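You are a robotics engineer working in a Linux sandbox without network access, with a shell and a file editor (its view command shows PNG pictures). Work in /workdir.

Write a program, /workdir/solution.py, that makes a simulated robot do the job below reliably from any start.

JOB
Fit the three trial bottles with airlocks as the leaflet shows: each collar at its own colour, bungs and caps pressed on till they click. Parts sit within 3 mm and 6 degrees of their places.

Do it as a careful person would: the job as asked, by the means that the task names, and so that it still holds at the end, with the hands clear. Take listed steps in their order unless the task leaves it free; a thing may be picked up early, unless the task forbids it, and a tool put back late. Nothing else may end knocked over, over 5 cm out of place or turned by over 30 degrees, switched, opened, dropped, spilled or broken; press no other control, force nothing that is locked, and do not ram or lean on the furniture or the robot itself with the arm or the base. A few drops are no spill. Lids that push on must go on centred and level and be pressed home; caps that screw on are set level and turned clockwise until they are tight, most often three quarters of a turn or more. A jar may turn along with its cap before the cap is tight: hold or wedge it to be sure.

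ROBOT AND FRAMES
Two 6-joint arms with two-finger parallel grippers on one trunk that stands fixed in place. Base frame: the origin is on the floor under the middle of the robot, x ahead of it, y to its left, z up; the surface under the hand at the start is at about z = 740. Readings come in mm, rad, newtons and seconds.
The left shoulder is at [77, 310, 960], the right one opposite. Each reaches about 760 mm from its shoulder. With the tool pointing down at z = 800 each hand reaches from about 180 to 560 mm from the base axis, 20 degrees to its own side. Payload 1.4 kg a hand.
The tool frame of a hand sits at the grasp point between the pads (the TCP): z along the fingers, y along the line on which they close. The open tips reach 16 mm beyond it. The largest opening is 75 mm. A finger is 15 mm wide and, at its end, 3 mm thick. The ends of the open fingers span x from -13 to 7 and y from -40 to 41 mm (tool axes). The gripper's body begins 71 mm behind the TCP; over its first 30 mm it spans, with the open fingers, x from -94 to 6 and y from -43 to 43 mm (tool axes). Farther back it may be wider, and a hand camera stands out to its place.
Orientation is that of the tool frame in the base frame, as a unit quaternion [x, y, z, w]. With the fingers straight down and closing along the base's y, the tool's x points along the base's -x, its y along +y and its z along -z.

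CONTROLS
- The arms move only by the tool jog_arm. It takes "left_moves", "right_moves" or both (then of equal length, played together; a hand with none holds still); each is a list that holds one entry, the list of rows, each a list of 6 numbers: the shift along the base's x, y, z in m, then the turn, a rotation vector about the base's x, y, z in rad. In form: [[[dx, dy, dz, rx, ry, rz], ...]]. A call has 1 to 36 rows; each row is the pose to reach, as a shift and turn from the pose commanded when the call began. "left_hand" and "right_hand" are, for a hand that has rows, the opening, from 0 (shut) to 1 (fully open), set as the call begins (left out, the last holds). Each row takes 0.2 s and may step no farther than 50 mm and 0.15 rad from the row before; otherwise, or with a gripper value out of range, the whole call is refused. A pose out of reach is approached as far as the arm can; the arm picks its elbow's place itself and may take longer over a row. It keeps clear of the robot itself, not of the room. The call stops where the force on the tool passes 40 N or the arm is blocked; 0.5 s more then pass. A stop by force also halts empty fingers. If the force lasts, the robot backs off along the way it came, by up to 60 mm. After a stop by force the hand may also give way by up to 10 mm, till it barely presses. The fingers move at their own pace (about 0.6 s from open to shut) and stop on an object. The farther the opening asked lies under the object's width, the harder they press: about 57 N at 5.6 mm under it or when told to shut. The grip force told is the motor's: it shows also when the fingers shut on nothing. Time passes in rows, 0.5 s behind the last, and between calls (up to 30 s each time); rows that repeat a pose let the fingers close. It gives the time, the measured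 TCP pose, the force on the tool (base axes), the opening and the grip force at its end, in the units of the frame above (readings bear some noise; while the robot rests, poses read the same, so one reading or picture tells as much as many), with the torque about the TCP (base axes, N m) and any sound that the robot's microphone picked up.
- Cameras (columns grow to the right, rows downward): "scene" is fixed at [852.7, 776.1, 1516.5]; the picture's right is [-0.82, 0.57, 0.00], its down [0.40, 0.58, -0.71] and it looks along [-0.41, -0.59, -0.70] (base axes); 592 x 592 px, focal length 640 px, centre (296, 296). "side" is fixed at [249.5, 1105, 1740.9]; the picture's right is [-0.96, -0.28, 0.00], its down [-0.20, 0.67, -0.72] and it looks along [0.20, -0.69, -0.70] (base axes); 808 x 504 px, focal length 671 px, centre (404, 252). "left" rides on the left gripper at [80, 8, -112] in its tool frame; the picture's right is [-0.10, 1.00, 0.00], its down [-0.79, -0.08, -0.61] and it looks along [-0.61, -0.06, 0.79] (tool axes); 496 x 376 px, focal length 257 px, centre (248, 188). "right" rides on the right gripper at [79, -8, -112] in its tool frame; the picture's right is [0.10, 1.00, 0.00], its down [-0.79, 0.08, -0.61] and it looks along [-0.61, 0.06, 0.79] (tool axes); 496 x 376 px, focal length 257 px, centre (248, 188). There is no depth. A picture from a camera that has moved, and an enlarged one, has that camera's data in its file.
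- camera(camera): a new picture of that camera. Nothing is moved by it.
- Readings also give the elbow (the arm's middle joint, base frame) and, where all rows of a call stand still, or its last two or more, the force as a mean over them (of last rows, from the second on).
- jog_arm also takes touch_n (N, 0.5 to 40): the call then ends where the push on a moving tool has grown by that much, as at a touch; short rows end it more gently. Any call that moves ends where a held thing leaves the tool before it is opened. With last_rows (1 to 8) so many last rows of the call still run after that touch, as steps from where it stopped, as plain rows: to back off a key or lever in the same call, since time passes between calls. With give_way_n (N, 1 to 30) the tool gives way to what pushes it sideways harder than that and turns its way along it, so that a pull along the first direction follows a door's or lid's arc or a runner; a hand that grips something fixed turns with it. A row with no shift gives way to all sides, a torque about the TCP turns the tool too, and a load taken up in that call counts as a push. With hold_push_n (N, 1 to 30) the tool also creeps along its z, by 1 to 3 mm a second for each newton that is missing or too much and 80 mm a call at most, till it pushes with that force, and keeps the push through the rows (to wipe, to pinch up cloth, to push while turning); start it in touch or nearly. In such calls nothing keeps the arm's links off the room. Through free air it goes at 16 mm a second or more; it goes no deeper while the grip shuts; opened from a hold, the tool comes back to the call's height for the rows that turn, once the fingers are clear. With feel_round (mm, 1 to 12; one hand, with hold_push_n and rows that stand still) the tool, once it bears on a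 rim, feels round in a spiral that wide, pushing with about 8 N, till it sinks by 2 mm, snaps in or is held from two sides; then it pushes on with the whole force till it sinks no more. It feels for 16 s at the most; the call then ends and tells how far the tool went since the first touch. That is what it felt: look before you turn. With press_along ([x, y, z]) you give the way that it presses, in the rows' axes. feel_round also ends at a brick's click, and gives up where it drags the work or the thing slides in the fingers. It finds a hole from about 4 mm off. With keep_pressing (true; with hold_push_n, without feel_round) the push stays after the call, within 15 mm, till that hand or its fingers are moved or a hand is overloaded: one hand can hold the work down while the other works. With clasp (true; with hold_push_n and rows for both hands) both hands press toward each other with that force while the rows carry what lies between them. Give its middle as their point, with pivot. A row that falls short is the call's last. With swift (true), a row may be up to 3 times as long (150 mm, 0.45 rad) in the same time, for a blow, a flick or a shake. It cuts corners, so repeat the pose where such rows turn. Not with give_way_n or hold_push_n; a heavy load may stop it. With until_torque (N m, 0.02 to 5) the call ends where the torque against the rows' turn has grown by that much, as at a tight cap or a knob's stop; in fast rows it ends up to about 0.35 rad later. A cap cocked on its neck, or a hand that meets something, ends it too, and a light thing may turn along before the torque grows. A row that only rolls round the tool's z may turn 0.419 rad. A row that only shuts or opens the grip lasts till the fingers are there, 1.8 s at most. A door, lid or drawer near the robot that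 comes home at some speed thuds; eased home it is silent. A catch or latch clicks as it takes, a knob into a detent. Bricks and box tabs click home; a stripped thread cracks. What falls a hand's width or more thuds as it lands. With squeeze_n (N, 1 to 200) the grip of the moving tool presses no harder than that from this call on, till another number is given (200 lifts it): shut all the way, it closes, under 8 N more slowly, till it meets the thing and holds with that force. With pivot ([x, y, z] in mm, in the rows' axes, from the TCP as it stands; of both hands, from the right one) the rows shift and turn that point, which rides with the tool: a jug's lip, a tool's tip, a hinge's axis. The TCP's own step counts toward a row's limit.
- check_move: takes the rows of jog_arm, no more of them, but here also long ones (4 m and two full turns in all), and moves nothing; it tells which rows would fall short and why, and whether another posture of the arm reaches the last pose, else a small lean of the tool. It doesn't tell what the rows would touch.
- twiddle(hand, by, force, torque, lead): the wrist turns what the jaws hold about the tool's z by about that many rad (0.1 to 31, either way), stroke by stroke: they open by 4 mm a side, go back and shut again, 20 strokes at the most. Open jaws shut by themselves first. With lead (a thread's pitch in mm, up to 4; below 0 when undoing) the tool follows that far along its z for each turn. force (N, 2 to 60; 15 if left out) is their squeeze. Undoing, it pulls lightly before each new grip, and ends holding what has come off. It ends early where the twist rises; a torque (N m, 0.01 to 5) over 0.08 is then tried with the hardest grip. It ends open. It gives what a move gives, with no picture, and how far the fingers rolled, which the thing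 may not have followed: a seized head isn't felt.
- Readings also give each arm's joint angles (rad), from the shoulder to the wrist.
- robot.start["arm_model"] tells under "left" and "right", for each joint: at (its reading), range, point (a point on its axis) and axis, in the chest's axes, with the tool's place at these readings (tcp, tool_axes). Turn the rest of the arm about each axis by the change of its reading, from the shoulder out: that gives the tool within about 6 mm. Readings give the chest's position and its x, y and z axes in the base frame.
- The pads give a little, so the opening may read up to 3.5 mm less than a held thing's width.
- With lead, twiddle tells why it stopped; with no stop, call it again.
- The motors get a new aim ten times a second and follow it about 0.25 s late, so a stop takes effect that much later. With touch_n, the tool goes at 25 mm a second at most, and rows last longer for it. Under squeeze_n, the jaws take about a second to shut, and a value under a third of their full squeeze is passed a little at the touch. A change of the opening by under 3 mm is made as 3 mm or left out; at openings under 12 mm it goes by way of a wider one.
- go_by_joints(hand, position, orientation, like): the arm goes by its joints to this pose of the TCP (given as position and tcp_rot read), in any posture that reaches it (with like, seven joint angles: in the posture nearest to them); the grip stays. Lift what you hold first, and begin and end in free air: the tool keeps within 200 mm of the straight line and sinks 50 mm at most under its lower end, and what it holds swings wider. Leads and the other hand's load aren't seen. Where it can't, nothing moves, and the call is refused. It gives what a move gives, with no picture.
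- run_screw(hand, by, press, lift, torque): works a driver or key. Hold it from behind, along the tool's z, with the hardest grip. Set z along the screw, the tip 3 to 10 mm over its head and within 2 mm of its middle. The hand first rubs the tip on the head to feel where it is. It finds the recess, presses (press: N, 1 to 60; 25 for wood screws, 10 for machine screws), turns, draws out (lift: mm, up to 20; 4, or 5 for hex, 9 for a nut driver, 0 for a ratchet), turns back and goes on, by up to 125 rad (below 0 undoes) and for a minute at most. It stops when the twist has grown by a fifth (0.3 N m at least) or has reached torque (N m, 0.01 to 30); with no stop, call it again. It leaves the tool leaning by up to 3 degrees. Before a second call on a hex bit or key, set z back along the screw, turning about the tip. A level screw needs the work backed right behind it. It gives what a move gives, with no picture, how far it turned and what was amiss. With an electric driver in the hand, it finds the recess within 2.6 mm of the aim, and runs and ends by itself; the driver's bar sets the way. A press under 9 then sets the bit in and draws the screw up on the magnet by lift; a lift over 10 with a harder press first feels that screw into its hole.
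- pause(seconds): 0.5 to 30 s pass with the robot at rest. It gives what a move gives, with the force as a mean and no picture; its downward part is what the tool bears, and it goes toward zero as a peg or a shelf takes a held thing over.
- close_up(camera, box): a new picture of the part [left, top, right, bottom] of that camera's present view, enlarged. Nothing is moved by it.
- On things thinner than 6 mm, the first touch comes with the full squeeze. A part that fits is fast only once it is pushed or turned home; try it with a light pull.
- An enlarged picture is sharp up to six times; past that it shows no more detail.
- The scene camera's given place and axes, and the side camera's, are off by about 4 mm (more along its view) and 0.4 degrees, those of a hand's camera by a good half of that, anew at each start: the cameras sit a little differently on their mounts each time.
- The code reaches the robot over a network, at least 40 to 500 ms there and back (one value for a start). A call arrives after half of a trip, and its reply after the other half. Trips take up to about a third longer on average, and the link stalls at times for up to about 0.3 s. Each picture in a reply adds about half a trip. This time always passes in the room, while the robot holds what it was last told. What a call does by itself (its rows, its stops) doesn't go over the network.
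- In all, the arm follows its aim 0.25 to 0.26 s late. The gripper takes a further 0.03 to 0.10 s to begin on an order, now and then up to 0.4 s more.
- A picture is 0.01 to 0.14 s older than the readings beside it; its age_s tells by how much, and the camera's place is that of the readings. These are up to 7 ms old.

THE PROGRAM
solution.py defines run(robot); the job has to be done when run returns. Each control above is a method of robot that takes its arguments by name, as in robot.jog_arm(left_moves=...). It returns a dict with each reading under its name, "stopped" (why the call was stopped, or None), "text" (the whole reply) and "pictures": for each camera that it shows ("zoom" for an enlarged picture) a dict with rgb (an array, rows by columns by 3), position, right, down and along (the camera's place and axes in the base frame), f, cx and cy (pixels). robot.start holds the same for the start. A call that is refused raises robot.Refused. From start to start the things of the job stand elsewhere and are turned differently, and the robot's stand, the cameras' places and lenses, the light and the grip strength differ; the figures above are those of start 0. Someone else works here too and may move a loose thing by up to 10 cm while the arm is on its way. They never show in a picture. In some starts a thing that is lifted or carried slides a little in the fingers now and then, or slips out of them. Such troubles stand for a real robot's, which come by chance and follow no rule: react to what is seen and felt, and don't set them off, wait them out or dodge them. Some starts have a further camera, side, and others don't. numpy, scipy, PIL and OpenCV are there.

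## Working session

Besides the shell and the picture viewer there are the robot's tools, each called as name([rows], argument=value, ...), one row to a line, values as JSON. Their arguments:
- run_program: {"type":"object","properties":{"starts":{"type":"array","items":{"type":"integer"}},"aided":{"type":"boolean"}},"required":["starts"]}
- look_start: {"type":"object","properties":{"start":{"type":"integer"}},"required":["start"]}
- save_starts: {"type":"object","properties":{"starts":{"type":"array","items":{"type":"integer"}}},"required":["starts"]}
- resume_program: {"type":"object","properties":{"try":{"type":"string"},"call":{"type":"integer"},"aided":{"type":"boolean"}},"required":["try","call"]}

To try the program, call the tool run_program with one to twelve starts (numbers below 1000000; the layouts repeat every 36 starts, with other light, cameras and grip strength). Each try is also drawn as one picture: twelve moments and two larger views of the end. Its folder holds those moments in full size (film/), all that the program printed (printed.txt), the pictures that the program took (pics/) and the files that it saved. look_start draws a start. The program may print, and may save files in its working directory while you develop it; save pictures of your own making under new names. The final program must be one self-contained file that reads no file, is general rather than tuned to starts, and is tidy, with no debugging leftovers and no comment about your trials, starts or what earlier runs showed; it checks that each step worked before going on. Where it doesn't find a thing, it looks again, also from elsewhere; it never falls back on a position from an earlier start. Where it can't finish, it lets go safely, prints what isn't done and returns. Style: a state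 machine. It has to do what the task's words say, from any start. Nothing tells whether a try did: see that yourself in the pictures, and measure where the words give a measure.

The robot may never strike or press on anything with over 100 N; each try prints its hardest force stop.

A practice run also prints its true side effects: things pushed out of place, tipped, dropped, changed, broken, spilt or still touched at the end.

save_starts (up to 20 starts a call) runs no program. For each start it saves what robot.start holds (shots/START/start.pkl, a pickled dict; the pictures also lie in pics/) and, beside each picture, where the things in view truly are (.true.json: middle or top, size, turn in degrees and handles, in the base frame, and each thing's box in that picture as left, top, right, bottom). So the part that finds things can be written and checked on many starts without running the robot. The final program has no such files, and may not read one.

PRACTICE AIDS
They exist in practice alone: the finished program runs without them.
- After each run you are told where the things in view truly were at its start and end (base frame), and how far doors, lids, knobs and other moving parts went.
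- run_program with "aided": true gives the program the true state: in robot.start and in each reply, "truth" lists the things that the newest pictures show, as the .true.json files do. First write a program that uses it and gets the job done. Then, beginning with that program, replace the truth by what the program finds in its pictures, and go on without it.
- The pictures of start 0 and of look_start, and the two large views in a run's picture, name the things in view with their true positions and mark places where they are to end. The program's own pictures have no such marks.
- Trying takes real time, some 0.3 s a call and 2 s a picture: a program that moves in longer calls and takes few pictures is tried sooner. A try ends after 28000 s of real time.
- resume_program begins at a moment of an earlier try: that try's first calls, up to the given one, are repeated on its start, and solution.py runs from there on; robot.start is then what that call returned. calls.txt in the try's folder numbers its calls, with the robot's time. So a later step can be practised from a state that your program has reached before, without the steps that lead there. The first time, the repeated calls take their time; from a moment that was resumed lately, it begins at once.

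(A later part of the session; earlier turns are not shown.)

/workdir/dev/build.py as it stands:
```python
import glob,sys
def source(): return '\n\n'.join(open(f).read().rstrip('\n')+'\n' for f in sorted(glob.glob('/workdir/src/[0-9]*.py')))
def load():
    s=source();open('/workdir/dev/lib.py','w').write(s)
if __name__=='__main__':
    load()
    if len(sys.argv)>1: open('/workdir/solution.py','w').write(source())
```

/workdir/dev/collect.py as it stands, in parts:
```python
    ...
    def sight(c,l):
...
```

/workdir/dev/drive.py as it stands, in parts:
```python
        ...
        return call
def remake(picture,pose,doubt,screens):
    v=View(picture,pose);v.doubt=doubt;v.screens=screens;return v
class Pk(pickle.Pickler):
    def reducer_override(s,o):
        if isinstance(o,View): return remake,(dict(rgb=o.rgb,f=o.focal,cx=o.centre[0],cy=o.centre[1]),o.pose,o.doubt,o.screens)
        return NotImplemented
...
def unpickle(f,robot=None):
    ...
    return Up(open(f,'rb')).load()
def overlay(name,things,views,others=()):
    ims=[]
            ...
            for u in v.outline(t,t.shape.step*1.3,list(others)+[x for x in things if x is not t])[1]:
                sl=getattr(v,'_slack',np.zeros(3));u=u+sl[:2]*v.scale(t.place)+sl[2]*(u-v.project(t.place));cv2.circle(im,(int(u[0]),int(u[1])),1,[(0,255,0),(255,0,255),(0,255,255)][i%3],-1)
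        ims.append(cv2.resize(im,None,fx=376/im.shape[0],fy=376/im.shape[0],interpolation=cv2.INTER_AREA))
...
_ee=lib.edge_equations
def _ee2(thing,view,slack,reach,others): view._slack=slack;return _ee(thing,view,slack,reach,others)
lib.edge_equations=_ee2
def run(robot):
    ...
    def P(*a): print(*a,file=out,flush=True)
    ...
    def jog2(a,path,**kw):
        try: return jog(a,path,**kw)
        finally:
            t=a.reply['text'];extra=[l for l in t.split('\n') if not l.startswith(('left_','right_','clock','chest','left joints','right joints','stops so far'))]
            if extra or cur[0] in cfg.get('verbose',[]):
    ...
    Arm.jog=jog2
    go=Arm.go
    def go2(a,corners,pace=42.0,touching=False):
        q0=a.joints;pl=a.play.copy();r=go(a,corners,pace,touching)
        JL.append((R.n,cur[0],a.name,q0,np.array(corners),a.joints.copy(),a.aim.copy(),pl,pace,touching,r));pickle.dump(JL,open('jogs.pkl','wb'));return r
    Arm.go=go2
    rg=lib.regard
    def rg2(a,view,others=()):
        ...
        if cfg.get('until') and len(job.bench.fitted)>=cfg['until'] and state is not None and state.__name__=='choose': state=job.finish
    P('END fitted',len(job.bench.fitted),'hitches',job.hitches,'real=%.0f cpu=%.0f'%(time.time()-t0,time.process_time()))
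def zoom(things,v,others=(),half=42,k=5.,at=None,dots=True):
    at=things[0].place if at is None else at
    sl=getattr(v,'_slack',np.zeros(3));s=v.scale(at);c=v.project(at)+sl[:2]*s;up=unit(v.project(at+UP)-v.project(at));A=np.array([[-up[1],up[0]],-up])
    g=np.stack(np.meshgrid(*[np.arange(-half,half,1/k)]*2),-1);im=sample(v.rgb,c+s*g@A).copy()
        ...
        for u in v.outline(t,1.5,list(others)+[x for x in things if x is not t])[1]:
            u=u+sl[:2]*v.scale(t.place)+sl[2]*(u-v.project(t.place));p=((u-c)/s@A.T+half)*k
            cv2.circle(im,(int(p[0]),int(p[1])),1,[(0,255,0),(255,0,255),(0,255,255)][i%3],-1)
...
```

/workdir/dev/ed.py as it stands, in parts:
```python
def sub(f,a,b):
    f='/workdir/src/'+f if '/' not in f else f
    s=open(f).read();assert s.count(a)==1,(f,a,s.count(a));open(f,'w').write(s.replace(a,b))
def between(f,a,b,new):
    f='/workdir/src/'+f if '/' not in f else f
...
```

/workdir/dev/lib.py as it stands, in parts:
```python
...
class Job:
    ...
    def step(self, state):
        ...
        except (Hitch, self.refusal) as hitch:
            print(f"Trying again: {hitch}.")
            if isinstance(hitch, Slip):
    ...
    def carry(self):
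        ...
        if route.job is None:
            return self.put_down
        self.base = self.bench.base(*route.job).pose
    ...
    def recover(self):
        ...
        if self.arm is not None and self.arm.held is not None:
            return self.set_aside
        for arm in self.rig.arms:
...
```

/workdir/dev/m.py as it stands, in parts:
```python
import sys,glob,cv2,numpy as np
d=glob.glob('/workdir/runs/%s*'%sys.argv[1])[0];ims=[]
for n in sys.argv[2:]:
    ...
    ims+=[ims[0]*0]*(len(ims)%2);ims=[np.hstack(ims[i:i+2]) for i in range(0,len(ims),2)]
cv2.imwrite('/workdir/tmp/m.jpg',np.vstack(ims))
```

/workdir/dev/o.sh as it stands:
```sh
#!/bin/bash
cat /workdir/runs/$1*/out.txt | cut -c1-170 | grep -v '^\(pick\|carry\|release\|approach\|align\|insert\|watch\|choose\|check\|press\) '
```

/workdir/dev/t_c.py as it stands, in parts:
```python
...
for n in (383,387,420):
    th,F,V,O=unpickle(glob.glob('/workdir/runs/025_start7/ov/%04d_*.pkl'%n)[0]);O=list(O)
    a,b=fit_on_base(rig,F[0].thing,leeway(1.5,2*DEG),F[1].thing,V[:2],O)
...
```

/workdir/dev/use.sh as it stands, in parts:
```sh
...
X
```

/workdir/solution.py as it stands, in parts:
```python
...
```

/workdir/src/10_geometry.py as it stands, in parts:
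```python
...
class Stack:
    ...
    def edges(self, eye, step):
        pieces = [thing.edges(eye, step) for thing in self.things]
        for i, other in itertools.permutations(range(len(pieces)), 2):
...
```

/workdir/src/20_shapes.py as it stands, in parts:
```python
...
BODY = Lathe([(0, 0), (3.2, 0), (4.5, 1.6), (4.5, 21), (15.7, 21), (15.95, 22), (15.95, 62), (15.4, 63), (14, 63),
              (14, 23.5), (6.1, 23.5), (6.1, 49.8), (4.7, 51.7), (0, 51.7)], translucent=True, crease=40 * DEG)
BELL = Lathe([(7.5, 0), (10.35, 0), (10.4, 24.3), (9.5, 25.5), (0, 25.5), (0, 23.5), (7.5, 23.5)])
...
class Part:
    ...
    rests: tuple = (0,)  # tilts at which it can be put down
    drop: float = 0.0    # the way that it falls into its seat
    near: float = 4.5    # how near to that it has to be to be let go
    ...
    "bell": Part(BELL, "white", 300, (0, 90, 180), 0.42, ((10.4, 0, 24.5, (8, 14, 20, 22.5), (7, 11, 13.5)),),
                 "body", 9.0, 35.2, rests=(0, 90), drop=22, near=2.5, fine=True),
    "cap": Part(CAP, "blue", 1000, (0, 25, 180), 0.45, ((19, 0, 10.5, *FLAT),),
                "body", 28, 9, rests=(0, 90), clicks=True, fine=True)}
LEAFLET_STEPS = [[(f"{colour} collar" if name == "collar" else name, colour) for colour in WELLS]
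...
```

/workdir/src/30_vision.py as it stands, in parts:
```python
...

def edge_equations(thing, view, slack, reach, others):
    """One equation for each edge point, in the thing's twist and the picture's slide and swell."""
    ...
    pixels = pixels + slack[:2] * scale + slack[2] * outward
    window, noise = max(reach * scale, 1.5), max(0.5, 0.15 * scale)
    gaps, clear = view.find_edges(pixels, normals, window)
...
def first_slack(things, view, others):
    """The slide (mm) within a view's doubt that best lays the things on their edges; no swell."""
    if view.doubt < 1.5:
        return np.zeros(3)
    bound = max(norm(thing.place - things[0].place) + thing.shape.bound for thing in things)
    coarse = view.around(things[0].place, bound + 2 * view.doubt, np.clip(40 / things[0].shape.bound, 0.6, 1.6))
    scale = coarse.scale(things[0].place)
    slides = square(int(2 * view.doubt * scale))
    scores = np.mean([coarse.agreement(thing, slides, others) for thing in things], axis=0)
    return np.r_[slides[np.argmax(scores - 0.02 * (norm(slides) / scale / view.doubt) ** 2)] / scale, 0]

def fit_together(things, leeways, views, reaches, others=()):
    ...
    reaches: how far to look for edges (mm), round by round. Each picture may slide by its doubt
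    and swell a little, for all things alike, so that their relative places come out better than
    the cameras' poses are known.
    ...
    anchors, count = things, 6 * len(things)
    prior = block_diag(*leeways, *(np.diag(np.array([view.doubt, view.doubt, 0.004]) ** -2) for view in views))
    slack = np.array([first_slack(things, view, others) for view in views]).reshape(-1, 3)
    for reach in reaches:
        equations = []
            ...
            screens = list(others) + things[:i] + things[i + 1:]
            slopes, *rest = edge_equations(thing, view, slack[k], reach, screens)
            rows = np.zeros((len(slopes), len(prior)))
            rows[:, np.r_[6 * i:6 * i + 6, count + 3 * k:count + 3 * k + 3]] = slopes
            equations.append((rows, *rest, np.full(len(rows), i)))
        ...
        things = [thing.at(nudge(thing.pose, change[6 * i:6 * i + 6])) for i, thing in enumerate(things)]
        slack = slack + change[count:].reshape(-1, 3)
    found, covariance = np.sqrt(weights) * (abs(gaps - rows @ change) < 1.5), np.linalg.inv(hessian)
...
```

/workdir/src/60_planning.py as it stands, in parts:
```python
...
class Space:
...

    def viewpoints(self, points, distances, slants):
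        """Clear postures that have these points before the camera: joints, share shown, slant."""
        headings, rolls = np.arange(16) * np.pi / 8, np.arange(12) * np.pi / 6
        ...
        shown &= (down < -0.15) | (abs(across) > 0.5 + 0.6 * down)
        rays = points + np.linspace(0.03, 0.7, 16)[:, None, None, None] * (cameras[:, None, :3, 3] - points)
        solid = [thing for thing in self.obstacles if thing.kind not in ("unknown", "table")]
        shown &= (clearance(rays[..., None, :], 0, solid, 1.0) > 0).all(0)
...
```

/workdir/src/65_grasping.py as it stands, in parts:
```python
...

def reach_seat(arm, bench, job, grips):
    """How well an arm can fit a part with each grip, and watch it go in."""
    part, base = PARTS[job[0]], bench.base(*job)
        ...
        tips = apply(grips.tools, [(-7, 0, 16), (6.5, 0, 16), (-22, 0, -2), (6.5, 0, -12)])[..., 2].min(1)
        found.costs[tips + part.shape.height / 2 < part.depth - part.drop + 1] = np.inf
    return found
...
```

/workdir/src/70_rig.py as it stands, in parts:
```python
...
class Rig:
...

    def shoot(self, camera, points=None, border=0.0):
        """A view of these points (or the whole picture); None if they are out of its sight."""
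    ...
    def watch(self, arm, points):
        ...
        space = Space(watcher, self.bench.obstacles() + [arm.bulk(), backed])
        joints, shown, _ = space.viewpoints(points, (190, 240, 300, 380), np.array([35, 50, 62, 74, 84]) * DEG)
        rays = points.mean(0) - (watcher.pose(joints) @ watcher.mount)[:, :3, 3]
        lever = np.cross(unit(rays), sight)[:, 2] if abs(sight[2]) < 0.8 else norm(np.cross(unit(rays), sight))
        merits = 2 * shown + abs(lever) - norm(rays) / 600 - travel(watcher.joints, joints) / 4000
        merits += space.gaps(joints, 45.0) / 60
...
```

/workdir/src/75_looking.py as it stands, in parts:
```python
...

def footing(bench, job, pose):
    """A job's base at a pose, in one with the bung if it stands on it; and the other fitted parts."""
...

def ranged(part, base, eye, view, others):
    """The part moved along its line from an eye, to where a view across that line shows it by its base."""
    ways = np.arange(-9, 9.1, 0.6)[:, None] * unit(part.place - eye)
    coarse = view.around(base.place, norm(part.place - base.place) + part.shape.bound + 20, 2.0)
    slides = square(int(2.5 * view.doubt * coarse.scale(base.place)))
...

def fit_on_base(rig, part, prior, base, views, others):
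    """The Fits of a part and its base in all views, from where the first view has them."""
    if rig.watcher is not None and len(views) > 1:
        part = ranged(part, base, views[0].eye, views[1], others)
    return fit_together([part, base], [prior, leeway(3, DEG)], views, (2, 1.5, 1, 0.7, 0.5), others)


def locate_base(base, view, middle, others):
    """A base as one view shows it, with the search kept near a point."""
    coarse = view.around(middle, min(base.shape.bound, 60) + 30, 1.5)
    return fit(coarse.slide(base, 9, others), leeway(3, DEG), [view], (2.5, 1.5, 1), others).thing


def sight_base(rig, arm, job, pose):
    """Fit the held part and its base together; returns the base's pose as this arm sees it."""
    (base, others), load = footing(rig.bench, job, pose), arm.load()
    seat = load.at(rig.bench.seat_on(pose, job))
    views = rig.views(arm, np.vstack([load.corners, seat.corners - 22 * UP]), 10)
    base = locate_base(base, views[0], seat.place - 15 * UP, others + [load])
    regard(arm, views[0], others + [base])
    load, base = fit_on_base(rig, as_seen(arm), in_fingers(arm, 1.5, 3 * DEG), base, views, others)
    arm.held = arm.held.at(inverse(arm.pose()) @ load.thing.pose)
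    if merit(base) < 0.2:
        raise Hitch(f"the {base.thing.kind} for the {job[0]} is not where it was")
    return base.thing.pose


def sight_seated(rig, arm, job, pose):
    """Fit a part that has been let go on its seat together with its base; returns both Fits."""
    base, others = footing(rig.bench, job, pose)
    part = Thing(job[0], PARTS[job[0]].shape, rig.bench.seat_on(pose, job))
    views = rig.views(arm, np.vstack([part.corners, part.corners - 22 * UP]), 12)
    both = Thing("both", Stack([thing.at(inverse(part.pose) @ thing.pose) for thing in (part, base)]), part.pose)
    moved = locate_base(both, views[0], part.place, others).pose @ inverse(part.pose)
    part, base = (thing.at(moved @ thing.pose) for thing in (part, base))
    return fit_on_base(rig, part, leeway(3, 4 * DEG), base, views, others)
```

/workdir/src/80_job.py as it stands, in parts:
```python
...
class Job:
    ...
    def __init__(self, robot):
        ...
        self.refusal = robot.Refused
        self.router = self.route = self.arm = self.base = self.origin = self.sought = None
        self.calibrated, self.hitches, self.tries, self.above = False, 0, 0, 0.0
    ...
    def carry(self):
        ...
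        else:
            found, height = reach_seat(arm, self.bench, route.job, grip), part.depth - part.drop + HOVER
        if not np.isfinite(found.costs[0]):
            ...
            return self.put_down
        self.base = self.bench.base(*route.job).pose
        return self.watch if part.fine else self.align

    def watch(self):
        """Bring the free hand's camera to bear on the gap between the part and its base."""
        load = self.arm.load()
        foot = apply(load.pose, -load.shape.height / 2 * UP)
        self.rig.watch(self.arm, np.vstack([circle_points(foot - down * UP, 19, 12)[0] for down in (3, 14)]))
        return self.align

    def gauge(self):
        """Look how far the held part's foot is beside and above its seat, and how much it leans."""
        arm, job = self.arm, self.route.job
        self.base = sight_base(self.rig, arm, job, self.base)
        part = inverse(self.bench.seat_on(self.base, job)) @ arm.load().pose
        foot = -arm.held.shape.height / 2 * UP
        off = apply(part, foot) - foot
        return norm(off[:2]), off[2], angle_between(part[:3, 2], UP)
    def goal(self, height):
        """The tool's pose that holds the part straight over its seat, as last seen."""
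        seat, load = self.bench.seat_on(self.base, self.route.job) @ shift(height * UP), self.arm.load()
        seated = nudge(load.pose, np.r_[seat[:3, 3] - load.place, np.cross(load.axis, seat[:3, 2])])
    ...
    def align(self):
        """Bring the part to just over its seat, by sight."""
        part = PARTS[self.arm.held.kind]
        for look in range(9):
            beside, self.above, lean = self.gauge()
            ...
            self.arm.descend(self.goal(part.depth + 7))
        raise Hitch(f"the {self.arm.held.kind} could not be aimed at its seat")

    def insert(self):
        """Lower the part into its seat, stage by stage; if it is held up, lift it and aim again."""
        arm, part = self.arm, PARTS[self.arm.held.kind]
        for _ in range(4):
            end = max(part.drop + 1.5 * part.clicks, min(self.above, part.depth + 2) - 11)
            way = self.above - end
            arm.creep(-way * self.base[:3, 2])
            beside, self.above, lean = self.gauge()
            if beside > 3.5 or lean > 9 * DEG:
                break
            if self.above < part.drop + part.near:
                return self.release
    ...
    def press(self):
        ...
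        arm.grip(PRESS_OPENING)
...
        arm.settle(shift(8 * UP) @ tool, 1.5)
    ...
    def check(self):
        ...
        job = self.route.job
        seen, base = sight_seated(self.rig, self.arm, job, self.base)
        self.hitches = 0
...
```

View /workdir/runs/028_start7/film.png

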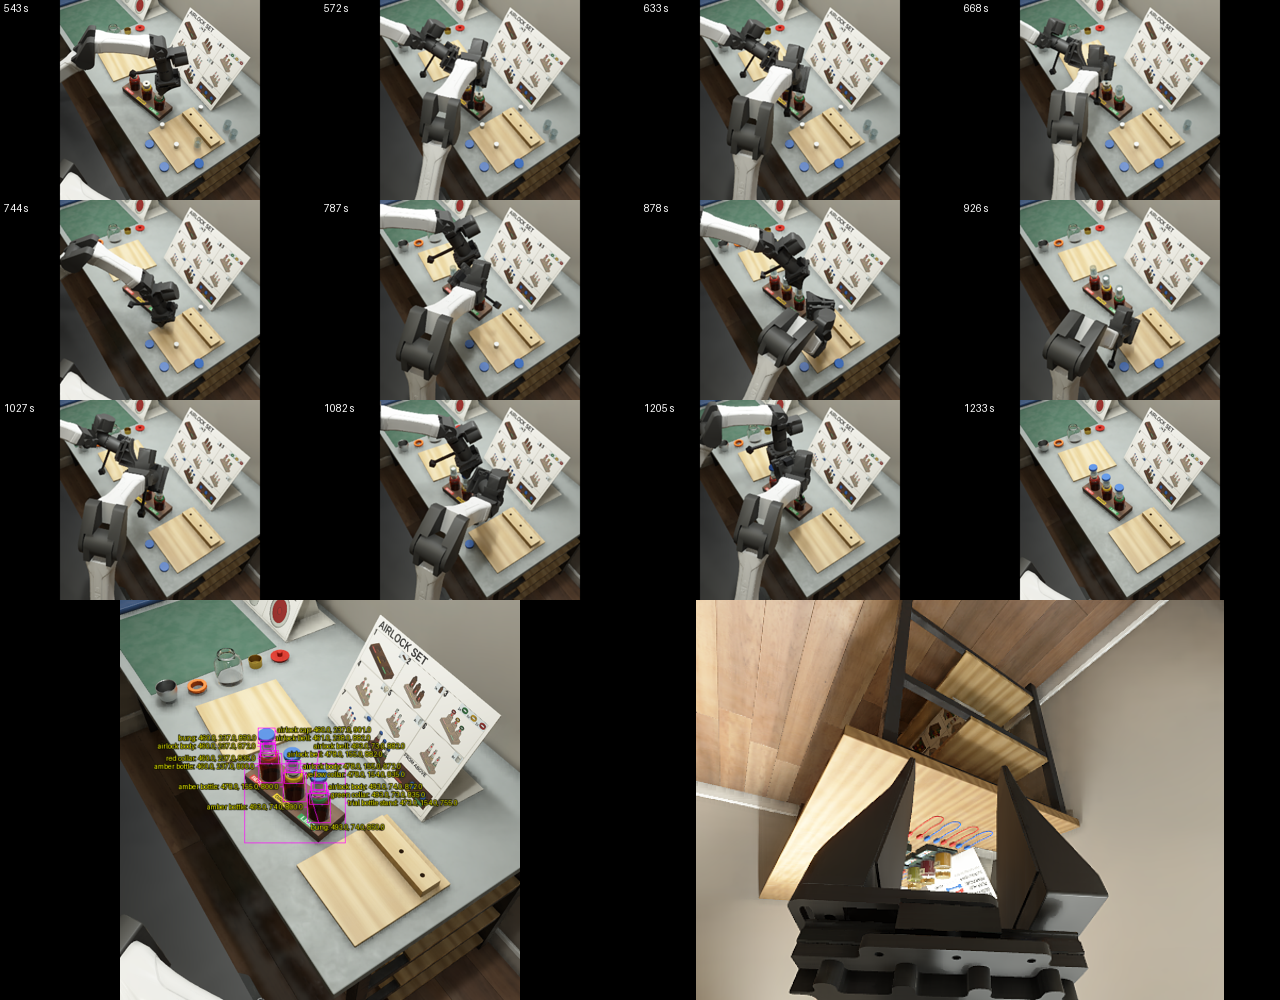

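```bash
cd /workdir; cp solution.py tmp/stub.py; cat > dev/z.py <<'X'
from drive import *
import glob
d=glob.glob('/workdir/runs/%s*'%sys.argv[1])[0];cols=[];half=float(os.environ.get('H',36));up=float(os.environ.get('UP',-12));nv=int(os.environ.get('V',2))
k=min(7,1400/(2*half*(len(sys.argv)-2)),380/(2*half))
for n in sys.argv[2:]:
    f=sorted(glob.glob(d+'/ov/%04d_*.pkl'%int(n)))[-1];th,F,V,O=unpickle(f);T=[x.thing for x in F]
    ims=[zoom(T,v,O,half,k,T[0].place+up*UP,not os.environ.get('RAW')).copy() for v in V[:nv]];ims+=[ims[0]*0]*(nv-len(ims))
    cv2.putText(ims[0],n,(4,16),0,.5,(0,0,255),1);cols.append(np.vstack(ims))
cv2.imwrite('/workdir/tmp/m.jpg',np.hstack(cols))
X
cd dev; python3 - <<'X'
from ed import *
sub('/workdir/dev/drive.py','def remake(picture,pose,doubt,screens):\n    v=View(picture,pose);','def remake(picture,pose,doubt,screens,slack=np.zeros(3)):\n    v=View(picture,pose);v._slack=slack;')
sub('/workdir/dev/drive.py','o.pose,o.doubt,o.screens)',"o.pose,o.doubt,o.screens,getattr(o,'_slack',np.zeros(3)))")
X
python3 m.py 028 771 793 817
```

```text
(no output)
```

View /workdir/tmp/m.jpg

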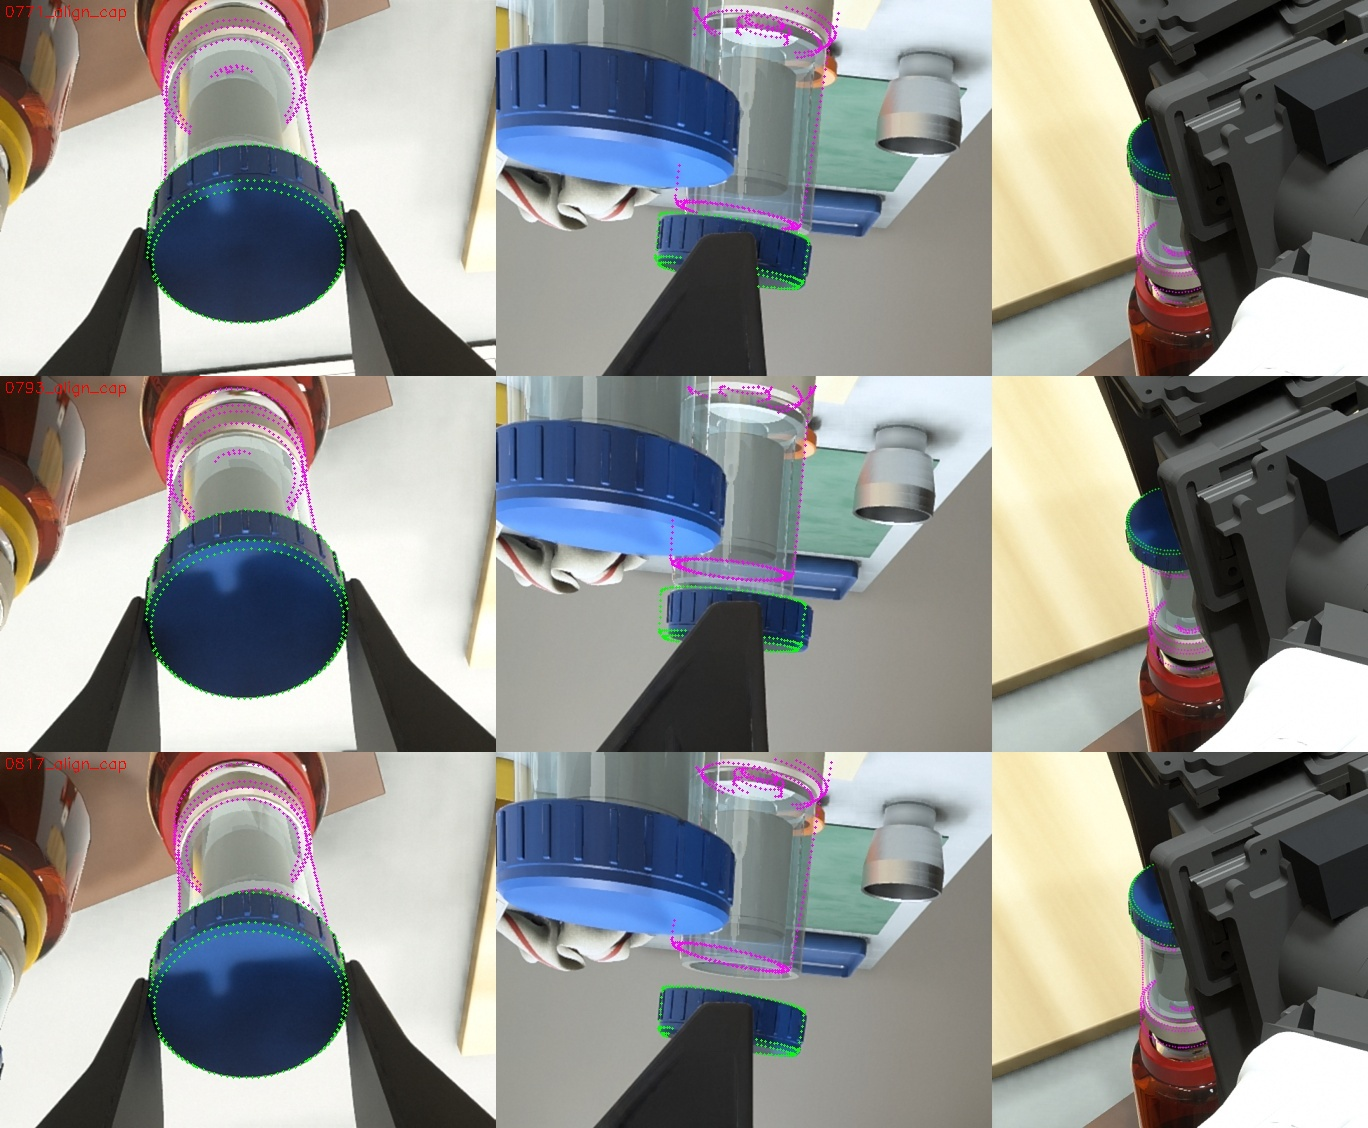

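```bash
cd /workdir/dev; cat > e.py <<'X'
from ed import *
# slack with roll
between('30_vision.py','def edge_equations','    window, noise','''def edge_equations(thing, view, middle, slack, reach, others):
    """One equation for each edge point, in the thing's twist and the picture's slide, swell and roll."""
    points, pixels, normals = view.outline(thing, thing.shape.step, others)
    scale, outward = view.scale(middle), pixels - view.project(middle)
    modes = np.stack([0 * outward + [scale, 0], 0 * outward + [0, scale], outward, outward[:, ::-1] * [-1, 1]], 1)
    sliding, pixels = (modes * normals[:, None]).sum(2), pixels + slack @ modes
''')
sub('30_vision.py','''    """The slide (mm) within a view's doubt that best lays the things on their edges; no swell."""
    if view.doubt < 1.5:
        return np.zeros(3)
    bound = max(norm(thing.place - things[0].place) + thing.shape.bound for thing in things)
    coarse = view.around(things[0].place, bound + 2 * view.doubt, np.clip(40 / things[0].shape.bound, 0.6, 1.6))
''','''    """The slide (mm) within a view's doubt that best lays the things on their edges; no swell or roll."""
    if view.doubt < 1.5:
        return np.zeros(4)
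    bound = max(norm(thing.place - things[0].place) + thing.shape.bound for thing in things)
    coarse = view.around(things[0].place, bound + 2 * view.doubt, np.clip(60 / things[0].shape.bound, 0.6, 1.8))
''')
sub('30_vision.py','** 2)] / scale, 0]','** 2)] / scale, 0, 0]')
sub('30_vision.py','''and swell a little, for all things alike''','''and swell and roll a little, for all things alike''')
sub('30_vision.py','''    prior = block_diag(*leeways, *(np.diag(np.array([view.doubt, view.doubt, 0.004]) ** -2) for view in views))
    slack = np.array([first_slack(things, view, others) for view in views]).reshape(-1, 3)
''','''    doubts = [view.doubt * np.array([1, 1, 0.002, 0.002]) + [0, 0, 0.003, 0] for view in views]
    prior = block_diag(*leeways, np.diag(np.ravel(doubts) ** -2))
    slack = np.array([first_slack(things, view, others) for view in views])
''')
sub('30_vision.py','edge_equations(thing, view, slack[k], reach, screens)','edge_equations(thing, view, anchors[0].place, slack[k], reach, screens)')
sub('30_vision.py','count + 3 * k:count + 3 * k + 3]]','count + 4 * k:count + 4 * k + 4]]')
sub('30_vision.py','change[count:].reshape(-1, 3)','change[count:].reshape(-1, 4)')
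sub('10_geometry.py','pieces = [thing.edges(eye, step) for thing in self.things]','pieces = [thing.edges(eye, step * thing.shape.step / self.step) for thing in self.things]')
sub('20_shapes.py','"body", 9.0, 35.2,','"body", 10.1, 34.2,')
sub('20_shapes.py','"body", 28, 9,','"body", 28.9, 8.1,')
sub('20_shapes.py','(6.1, 49.8), (4.7, 51.7), (0, 51.7)','(6.1, 50.2), (4.7, 52.1), (0, 52.1)')
sub('20_shapes.py','drop=22, near=2.5,','drop=22, near=4,')
sub('20_shapes.py','''    drop: float''','''    aim: float = 1.2     # how exactly it has to be held over its seat
    drop: float''')
sub('20_shapes.py','rests=(0, 90), clicks=True, fine=True','rests=(0, 90), aim=0.8, clicks=True, fine=True')
between('75_looking.py','def footing','def ranged','''def footing(bench, job):
    """A job's base in one with all that is firmly under it, and the things that may hide them."""
    base = bench.base(*job)
    firm = [bench.fitted.get((kind, job[1])) for kind in ("bottle", "bung", "body") if kind != job[0]]
    firm = [thing for thing in firm if thing is not None and thing.place[2] <= base.place[2]] or [base]
    others = [thing for thing in (bench.stand, *bench.fitted.values())
              if thing not in firm and thing is not bench.fitted.get(job)]
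    return as_one(firm, base), others


def as_one(things, lead):
    """Things joined into one, with the kind and pose of the leading one."""
    return Thing(lead.kind, Stack([thing.at(inverse(lead.pose) @ thing.pose) for thing in things]), lead.pose)


''')
sub('75_looking.py','''view.around(base.place, norm(part.place - base.place) + part.shape.bound + 20, 2.0)''','''view.around(part.place - 30 * UP, 80, 1.8)''')
between('75_looking.py','def fit_on_base',None,'''def fit_on_base(rig, part, prior, base, views, others):
    """The Fits of a part and its base in all views, from where the first view has them."""
    if rig.watcher is not None and len(views) > 1:
        part = ranged(part, base, views[0].eye, views[1], others)
    return fit_together([part, base], [prior, leeway(2.5, 0.7 * DEG)], views, (2, 1.5, 1, 0.7, 0.5), others)


def views_of_seat(rig, arm, job, part):
    """Views of a part, its seat and the bottle's shoulder."""
    return rig.views(arm, np.vstack([part.corners, part.at(rig.bench.seat(*job)).corners,
                                     circle_points(rig.bench.seat("bottle", job[1])[:3, 3] + 10 * UP, 26, 9)[0]]), 9)


def misplacement(thing, view, middle, others):
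    """The shift by which a view shows a thing off the place where it is thought to be."""
    return shift(view.around(middle, 90, 1.6).slide(thing, 9, others).place - thing.place)


def sight_base(rig, arm, job):
    """Fit the held part and its base together; returns the seat's pose as this arm sees it."""
    (base, others), load = footing(rig.bench, job), arm.load()
    views = views_of_seat(rig, arm, job, load)
    moved = misplacement(base, views[0], load.place - 40 * UP, others + [load])
    base, *others = (thing.at(moved @ thing.pose) for thing in (base, *others))
    regard(arm, views[0], others + [base])
    load, base = fit_on_base(rig, as_seen(arm), in_fingers(arm, 1.5, 3 * DEG), base, views, others)
    arm.held = arm.held.at(inverse(arm.pose()) @ load.thing.pose)
    if merit(base) < 0.2:
        raise Hitch(f"the {base.thing.kind} for the {job[0]} is not where it was")
    return rig.bench.seat_on(base.thing.pose, job)


def sight_seated(rig, arm, job):
    """Fit a part that has been let go together with its base; returns its Fit and the seat's pose."""
    (base, others), part = footing(rig.bench, job), rig.bench.fitted[job]
    views = views_of_seat(rig, arm, job, part)
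    moved = misplacement(as_one([part, base], part), views[0], part.place - 20 * UP, others)
    part, base, *others = (thing.at(moved @ thing.pose) for thing in (part, base, *others))
    part, base = fit_on_base(rig, part, leeway(3, 4 * DEG), base, views, others)
    return part, rig.bench.seat_on(base.thing.pose, job)
''')
# rig
between('70_rig.py','    def shoot','    def watch','''    def screens(self, camera):
        """The parts of the robot that may stand before a camera."""
        return (self.bench.trunk + [arm.bulk() for arm in self.arms if arm is not camera]
                + [finger for arm in self.arms for finger in arm.fingers()])

    def shoot(self, camera, points=None, border=0.0):
        """A view of these points (or the whole picture); None if they are out of its sight."""
        window = None if points is None else camera.window(points, border)
        if window is None and points is not None:
            return None
        view = camera.take(window)
        view.doubt, view.screens = 4.0 if camera is self.scene else 4.5, self.screens(camera)
        return view

    def views(self, arm, points, border):
        """A hand's view of these points, which sets the frame, and those of other cameras that see them."""
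        own = self.shoot(arm, points, border)
        if own is None:
            raise Hitch(f"the work is out of the {arm.name} hand's sight")
        own.doubt = 0.05
        cameras = [camera for camera in (self.watcher,) if camera not in (None, arm)]
        if self.scene.present().shows(points, self.screens(self.scene)).mean() > (0.6 if cameras else 0.2):
            cameras.append(self.scene)
        others = [self.shoot(camera, points, border + 6) for camera in cameras]
        return [own] + [view for view in others if view is not None]

''')
sub('70_rig.py','''        joints, shown, _ = space.viewpoints(points, (190, 240, 300, 380), np.array([35, 50, 62, 74, 84]) * DEG)
''','''        joints, shown, _ = space.viewpoints(points, (190, 240, 300, 380), np.array([35, 50, 62, 74, 84]) * DEG, 42)
''')
sub('70_rig.py','merits = 2 * shown + abs(lever)','merits = 2 * shown + 1.5 * abs(lever)')
sub('60_planning.py','''    def viewpoints(self, points, distances, slants):
        """Clear postures that have these points before the camera: joints, share shown, slant."""''','''    def viewpoints(self, points, distances, slants, past=12.0):
        """Clear postures that have these points before the camera: joints, share shown, slant.

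        What stands within `past` of a point isn't counted as hiding it.
        """''')
sub('60_planning.py','''        rays = points + np.linspace(0.03, 0.7, 16)[:, None, None, None] * (cameras[:, None, :3, 3] - points)
''','''        rays = cameras[:, None, :3, 3] - points
        rays = points + past * unit(rays) + np.linspace(0, 0.6, 16)[:, None, None, None] * rays
''')
# grasping
sub('65_grasping.py','''def reach_seat(arm, bench, job, grips):
    """How well an arm can fit a part with each grip, and watch it go in."""''','''def reach_seat(arm, bench, job, grips, spare=2.0):
    """How well an arm can fit a part with each grip, and watch it go in.

    `spare` is the room wanted between the finger tips and the rim that the part goes into.
    """''')
sub('65_grasping.py','part.depth - part.drop + 1] = np.inf','part.depth - part.drop + spare] = np.inf')
# job
sub('80_job.py','reach_seat(arm, self.bench, route.job, grip), part.depth - part.drop + HOVER','reach_seat(arm, self.bench, route.job, grip, -2), part.depth - part.drop + HOVER')
sub('80_job.py','''        self.base = self.bench.base(*route.job).pose
''','')
sub('80_job.py','''        load = self.arm.load()
        foot = apply(load.pose, -load.shape.height / 2 * UP)
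        self.rig.watch(self.arm, np.vstack([circle_points(foot - down * UP, 19, 12)[0] for down in (3, 14)]))
''','''        load = self.arm.load()
        foot = apply(load.pose, -load.shape.height / 2 * UP)
        self.rig.watch(self.arm, np.vstack([circle_points(foot - down * UP, 19, 12)[0] for down in (0, 16, 45)]))
''')
sub('80_job.py','''        arm, job = self.arm, self.route.job
        self.base = sight_base(self.rig, arm, job, self.base)
        part = inverse(self.bench.seat_on(self.base, job)) @ arm.load().pose
        foot = -arm.held.shape.height / 2 * UP
''','''        self.seat = sight_base(self.rig, self.arm, self.route.job)
        part, foot = inverse(self.seat) @ self.arm.load().pose, -self.arm.held.shape.height / 2 * UP
''')
sub('80_job.py','self.bench.seat_on(self.base, self.route.job) @ shift(height * UP)','self.seat @ shift(height * UP)')
between('80_job.py','        part = PARTS[self.arm.held.kind]\n        for look','        raise Hitch(f"the {self.arm.held.kind} could not be aimed','''        arm, part = self.arm, PARTS[self.arm.held.kind]
        for look in range(9):
            beside, self.above, lean = self.gauge()
            lenience = 1 + 0.12 * look
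            if beside < part.aim * lenience and lean < 2.2 * DEG * lenience and 1 < self.above - part.depth < 18:
                return self.insert
            gain = 0.75 if look and beside < 3 else 1
            arm.descend(nudge(arm.pose(), gain * twist_between(arm.pose(), self.goal(part.depth + 7))))
''')
sub('80_job.py','self.base[:3, 2]','self.seat[:3, 2]')
sub('80_job.py','seen, base = sight_seated(self.rig, arm, job, bench.base(*job).pose)','seen, _ = sight_seated(self.rig, arm, job)')
sub('80_job.py','tool, self.base = shift(seen.thing.place - part.place) @ part.pose @ touch, base.thing.pose','tool = shift(seen.thing.place - part.place) @ part.pose @ touch')
sub('80_job.py','seen, base = sight_seated(self.rig, self.arm, job, self.base)','seen, seat = sight_seated(self.rig, self.arm, job)')
sub('80_job.py','self.arm = self.base = ','self.arm = self.seat = ')
D='/workdir/dev/drive.py'
sub(D,"def _ee2(thing,view,slack,reach,others): view._slack=slack;return _ee(thing,view,slack,reach,others)","def _ee2(thing,view,middle,slack,reach,others): view._slack=(middle,slack);return _ee(thing,view,middle,slack,reach,others)")
sub(D,"slack=np.zeros(3)):","slack=None):")
sub(D,"getattr(o,'_slack',np.zeros(3))","getattr(o,'_slack',None)")
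sub(D,"sl=getattr(v,'_slack',np.zeros(3));u=u+sl[:2]*v.scale(t.place)+sl[2]*(u-v.project(t.place));","u=slacked(v,u);")
sub(D,"sl=getattr(v,'_slack',np.zeros(3));s=v.scale(at);c=v.project(at)+sl[:2]*s;","s=v.scale(at);c=slacked(v,v.project(at));")
sub(D,"u=u+sl[:2]*v.scale(t.place)+sl[2]*(u-v.project(t.place));p=","u=slacked(v,u);p=")
sub(D,"def overlay(","""def slacked(v,u):
    if not isinstance(getattr(v,'_slack',None),tuple): return u
    m,sl=v._slack;o=u-v.project(m);return u+sl[:2]*v.scale(m)+sl[2]*o+sl[3]*o[::-1]*[-1,1]
def overlay(""")
between(D,"    go=Arm.go","    rg=lib.regard","")
sub(D,"        try: return jog(a,path,**kw)\n        finally:\n","        q0,a0=a.joints,a.aim\n        try: return jog(a,path,**kw)\n        finally:\n            JL.append((R.n,cur[0],sys._getframe(1).f_code.co_name,a.name,q0,a0,np.array(path),a.joints))\n")
sub(D,"    P('END fitted'","    pickle.dump(JL,open('jogs.pkl','wb'))\n    P('END fitted'")
X
python3 e.py; python3 build.py; cat > t_b.py <<'X'
from drive import *
import glob,types
np.set_printoptions(precision=1,suppress=True,linewidth=200)
job=unpickle(sorted(glob.glob('/workdir/runs/028_start7/ck/*_align.pkl'))[-1])[0];b=job.bench
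for k in b.fitted: b.mark_fitted(*k)
J=('cap','red');rig=types.SimpleNamespace(watcher=1)
for f in sorted(glob.glob('/workdir/runs/028_start7/ov/*_cap.pkl')):
    n=int(f.split('/')[-1][:4])
    if n<763 or n>825: continue
    th,F,V,O=unpickle(f);t0=time.time();base,others=footing(b,J);load=F[0].thing
    moved=misplacement(base,V[0],load.place-40*UP,others+[load]);base,*others=(t.at(moved@t.pose) for t in (base,*others))
    p,q=fit_on_base(rig,load,leeway(1.5,DEG),base,V[:2],others)
    print(n,apply(inverse(b.seat_on(q.thing.pose,J)),p.thing.place),'%.2f %.2f'%(merit(p),merit(q)),q.thing.place-b.base(*J).place,'%.1f'%(angle_between(q.thing.axis,UP)/DEG),'%.1f s'%(time.time()-t0))
    overlay('/workdir/tmp/o_%04d.jpg'%n,[p.thing,q.thing],V[:2],others)
cv2.imwrite('/workdir/tmp/m.jpg',np.vstack([cv2.imread('/workdir/tmp/o_%04d.jpg'%n)[:,:992] for n in (771,793,817)]))
X
python3 t_b.py
```

```text
763 [ 0.4 -5.5 21.2] 0.76 0.45 [ 0.5  0.3 -1. ] 0.3 0.6 s
767 [-0.4  0.5 17.7] 0.71 0.46 [ 0.3  0.5 -1.5] 0.2 0.5 s
771 [ 0.3  2.6 10.5] 0.75 0.42 [ 0.5 -0.1 -2.1] 0.3 0.5 s
775 [-0.3 -0.1  1. ] 0.79 0.44 [ 0.6 -0.3 -1.2] 0.2 0.5 s
780 [-0.6 -0.2 12.1] 0.76 0.41 [ 0.4 -0.7 -2.1] 0.2 0.6 s
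784 [0.3 0.3 1.5] 0.80 0.47 [-0.4 -0.2 -1.2] 0.3 0.5 s
788 [0.1 0.  0.9] 0.79 0.46 [-0.5  0.  -1.6] 0.3 0.5 s
793 [-1.5 -2.4  9.8] 0.76 0.45 [ 0.1 -0.7 -0.9] 0.2 0.6 s
797 [-0.4 -1.  11.5] 0.75 0.34 [-1.  -0.4 -2.4] 0.6 0.5 s
801 [-0.5 -2.2 14.2] 0.75 0.49 [ 0.4  0.8 -0.6] 0.2 0.5 s
805 [-2.2 -0.3 11.4] 0.79 0.48 [ 0.1 -0.1 -1. ] 0.3 0.5 s
809 [-1.5 -3.5 17.9] 0.77 0.29 [ 0.3 -0.2 -2.9] 0.4 0.5 s
813 [-0.   0.9 11.5] 0.77 0.49 [ 0.1 -0.5 -1.3] 0.2 0.6 s
817 [ 2.5  0.5 15.9] 0.76 0.48 [-0.2 -0.5 -1. ] 0.2 0.6 s
821 [ 1.1  2.  10.5] 0.77 0.31 [-1.  -0.4 -2.4] 1.1 0.5 s
825 [-0.2  1.3  0.8] 0.79 0.29 [-2.  -0.1 -1.4] 0.9 0.6 s
```

```bash
cd /workdir/dev; python3 -c "
import cv2,numpy as np
cv2.imwrite('/workdir/tmp/m.jpg',np.vstack([cv2.imread('/workdir/tmp/o_%04d.jpg'%n)[:,:992] for n in (809,821)]))"
```

```text
(no output)
```

View /workdir/tmp/m.jpg

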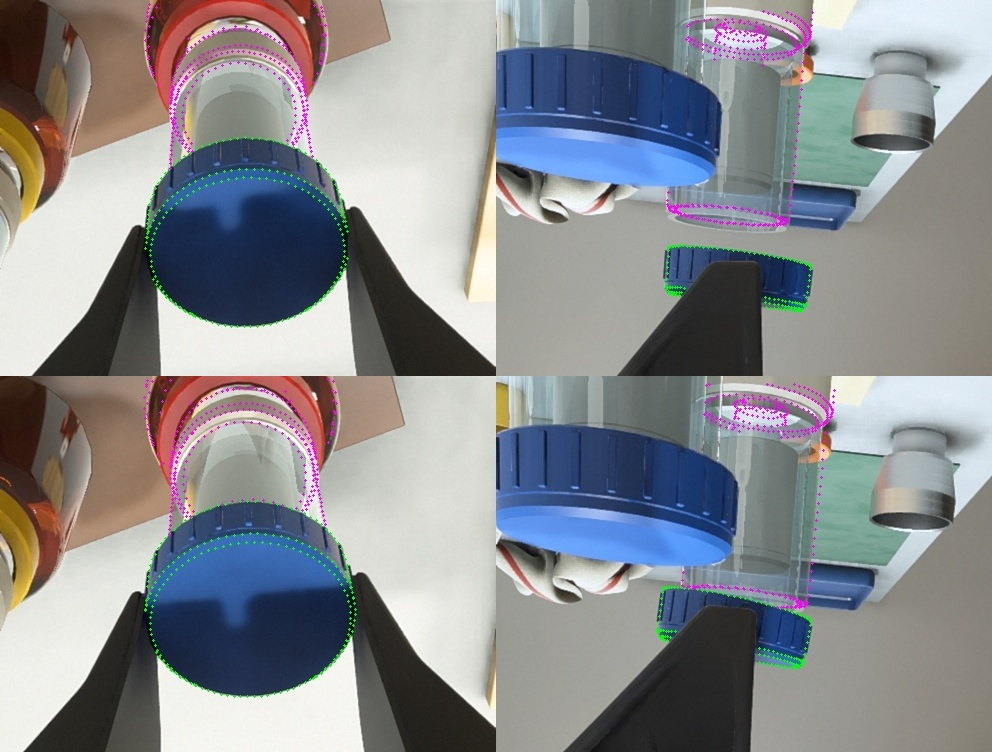

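```bash
cd /workdir/dev; cat > t_d.py <<'X'
from drive import *
import glob
np.set_printoptions(precision=2,suppress=True,linewidth=200)
D=[]
fs=sorted(glob.glob('/workdir/runs/028_start7/ov/*body.pkl'))
for f in fs[::2]:
    th,F,V,O=unpickle(f);D.append(([x.thing for x in F],V[:2],list(O)))
def body(p):
    R,rs,ls,fl,rt,ht,ri,ct,cb,cs=p
    return Lathe([(0,0),(rs-cs,0),(rs,1.6),(rs,ls),(R-cb,ls),(R,ls+1),(R,62),(R-ct,63),(ri,63),(ri,fl),(rt,fl),(rt,ht-1.9),(rt-1.4,ht),(0,ht)],translucent=True,crease=40*DEG)
def score(p,upd=False):
    sh=body(p);s=0
    for i,(T,V,O) in enumerate(D):
        T=[Thing('body',sh,T[0].pose)]+T[1:]
        F=fit_together(T,[leeway(1.5,2*DEG)]*len(T),V,(1,.7,.5),O);s+=F[0].match
        if upd: D[i]=([x.thing for x in F],V,O)
    return s/len(D)
p=np.array([15.95,4.5,21,23.5,6.1,52.1,14,.55,.25,1.3]);best=score(p,True);print(best)
for step in (.4,.2):
    for k in range(len(p)):
        for sg in (-1,1):
            ok=False
            while True:
                q=p.copy();q[k]+=sg*step
                if q[k]<0.01: break
                s=score(q)
                if s<best+.001: break
                p,best,ok=q,s,True
            if ok: break
    best=score(p,True);print(p,best,flush=True)
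X
timeout 550 python3 t_d.py
```

```text
0.3521852989416867
[15.15  4.5  21.   23.5   6.1  51.7  14.    0.55  0.25  1.3 ] 0.3826224535484643
[15.15  4.5  21.2  23.5   6.1  51.7  14.    0.55  0.25  1.3 ] 0.3891320864408124
```

```bash
cd /workdir/dev; cat > e.py <<'X'
from ed import *
between('20_shapes.py','BODY = Lathe','BELL =','''BODY = Lathe([(0, 0), (3.2, 0), (4.5, 1.6), (4.5, 21.2), (15.35, 21.2), (15.6, 22.2), (15.6, 62), (15.1, 63), (14, 63),
              (14, 23.5), (6.1, 23.5), (6.1, 50), (4.7, 51.9), (0, 51.9)], translucent=True, crease=40 * DEG)
''')
X
python3 e.py; echo '{"verbose":["insert","press"]}' > ../tmp/cfg.json; ./use.sh drive 3300; cat > s.py <<'X'
"""Short summary of runs: s.py NNN"""
import sys,glob,re
for d in sorted(glob.glob('/workdir/runs/%s*'%sys.argv[1])):
    try: L=open(d+'/out.txt').read().split('\n')
    except OSError: continue
    print('==',d.split('/')[-1]);line=[];looks=0;last=None;st=None
    for l in L:
        m=re.match(r'(\w+) call (\d+)',l)
        if m:
            st=m[1];call=m[2]
            if st=='pick': line.append('%s%s:%s'%(last[0],call,last[1]));looks=0
            if st in('release',): line[-1]+='/%d'%looks
            if st in('survey','search','put_down','set_aside'): line.append('<%s>'%st)
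        m=re.match(r'\s+route (?:\w+ )?(\w+) \[.*\] t(\d+) (\w)\w+ cost (\S+) slant (\d+)',l)
        if m: last=(m[1][:3],'%s%s%s'%(m[3],m[5],'t'+m[2] if int(m[2])>8 else ''))
        if l.startswith('    fit') and st in('align','insert'): looks+=1
        if l.startswith('##'): line.append('\n   !!%s %s %s\n'%(call,st,l[3:].replace('Trying again: ','')))
        if l.startswith('END'): line.append('\n'+l)
    print(' '.join(line))
X
(for i in $(seq 1 100); do sleep 20; free -m | awk '/Mem/{print $3}'; done > /workdir/tmp/mem.txt 2>&1 &)
```

```text
(no output)
```

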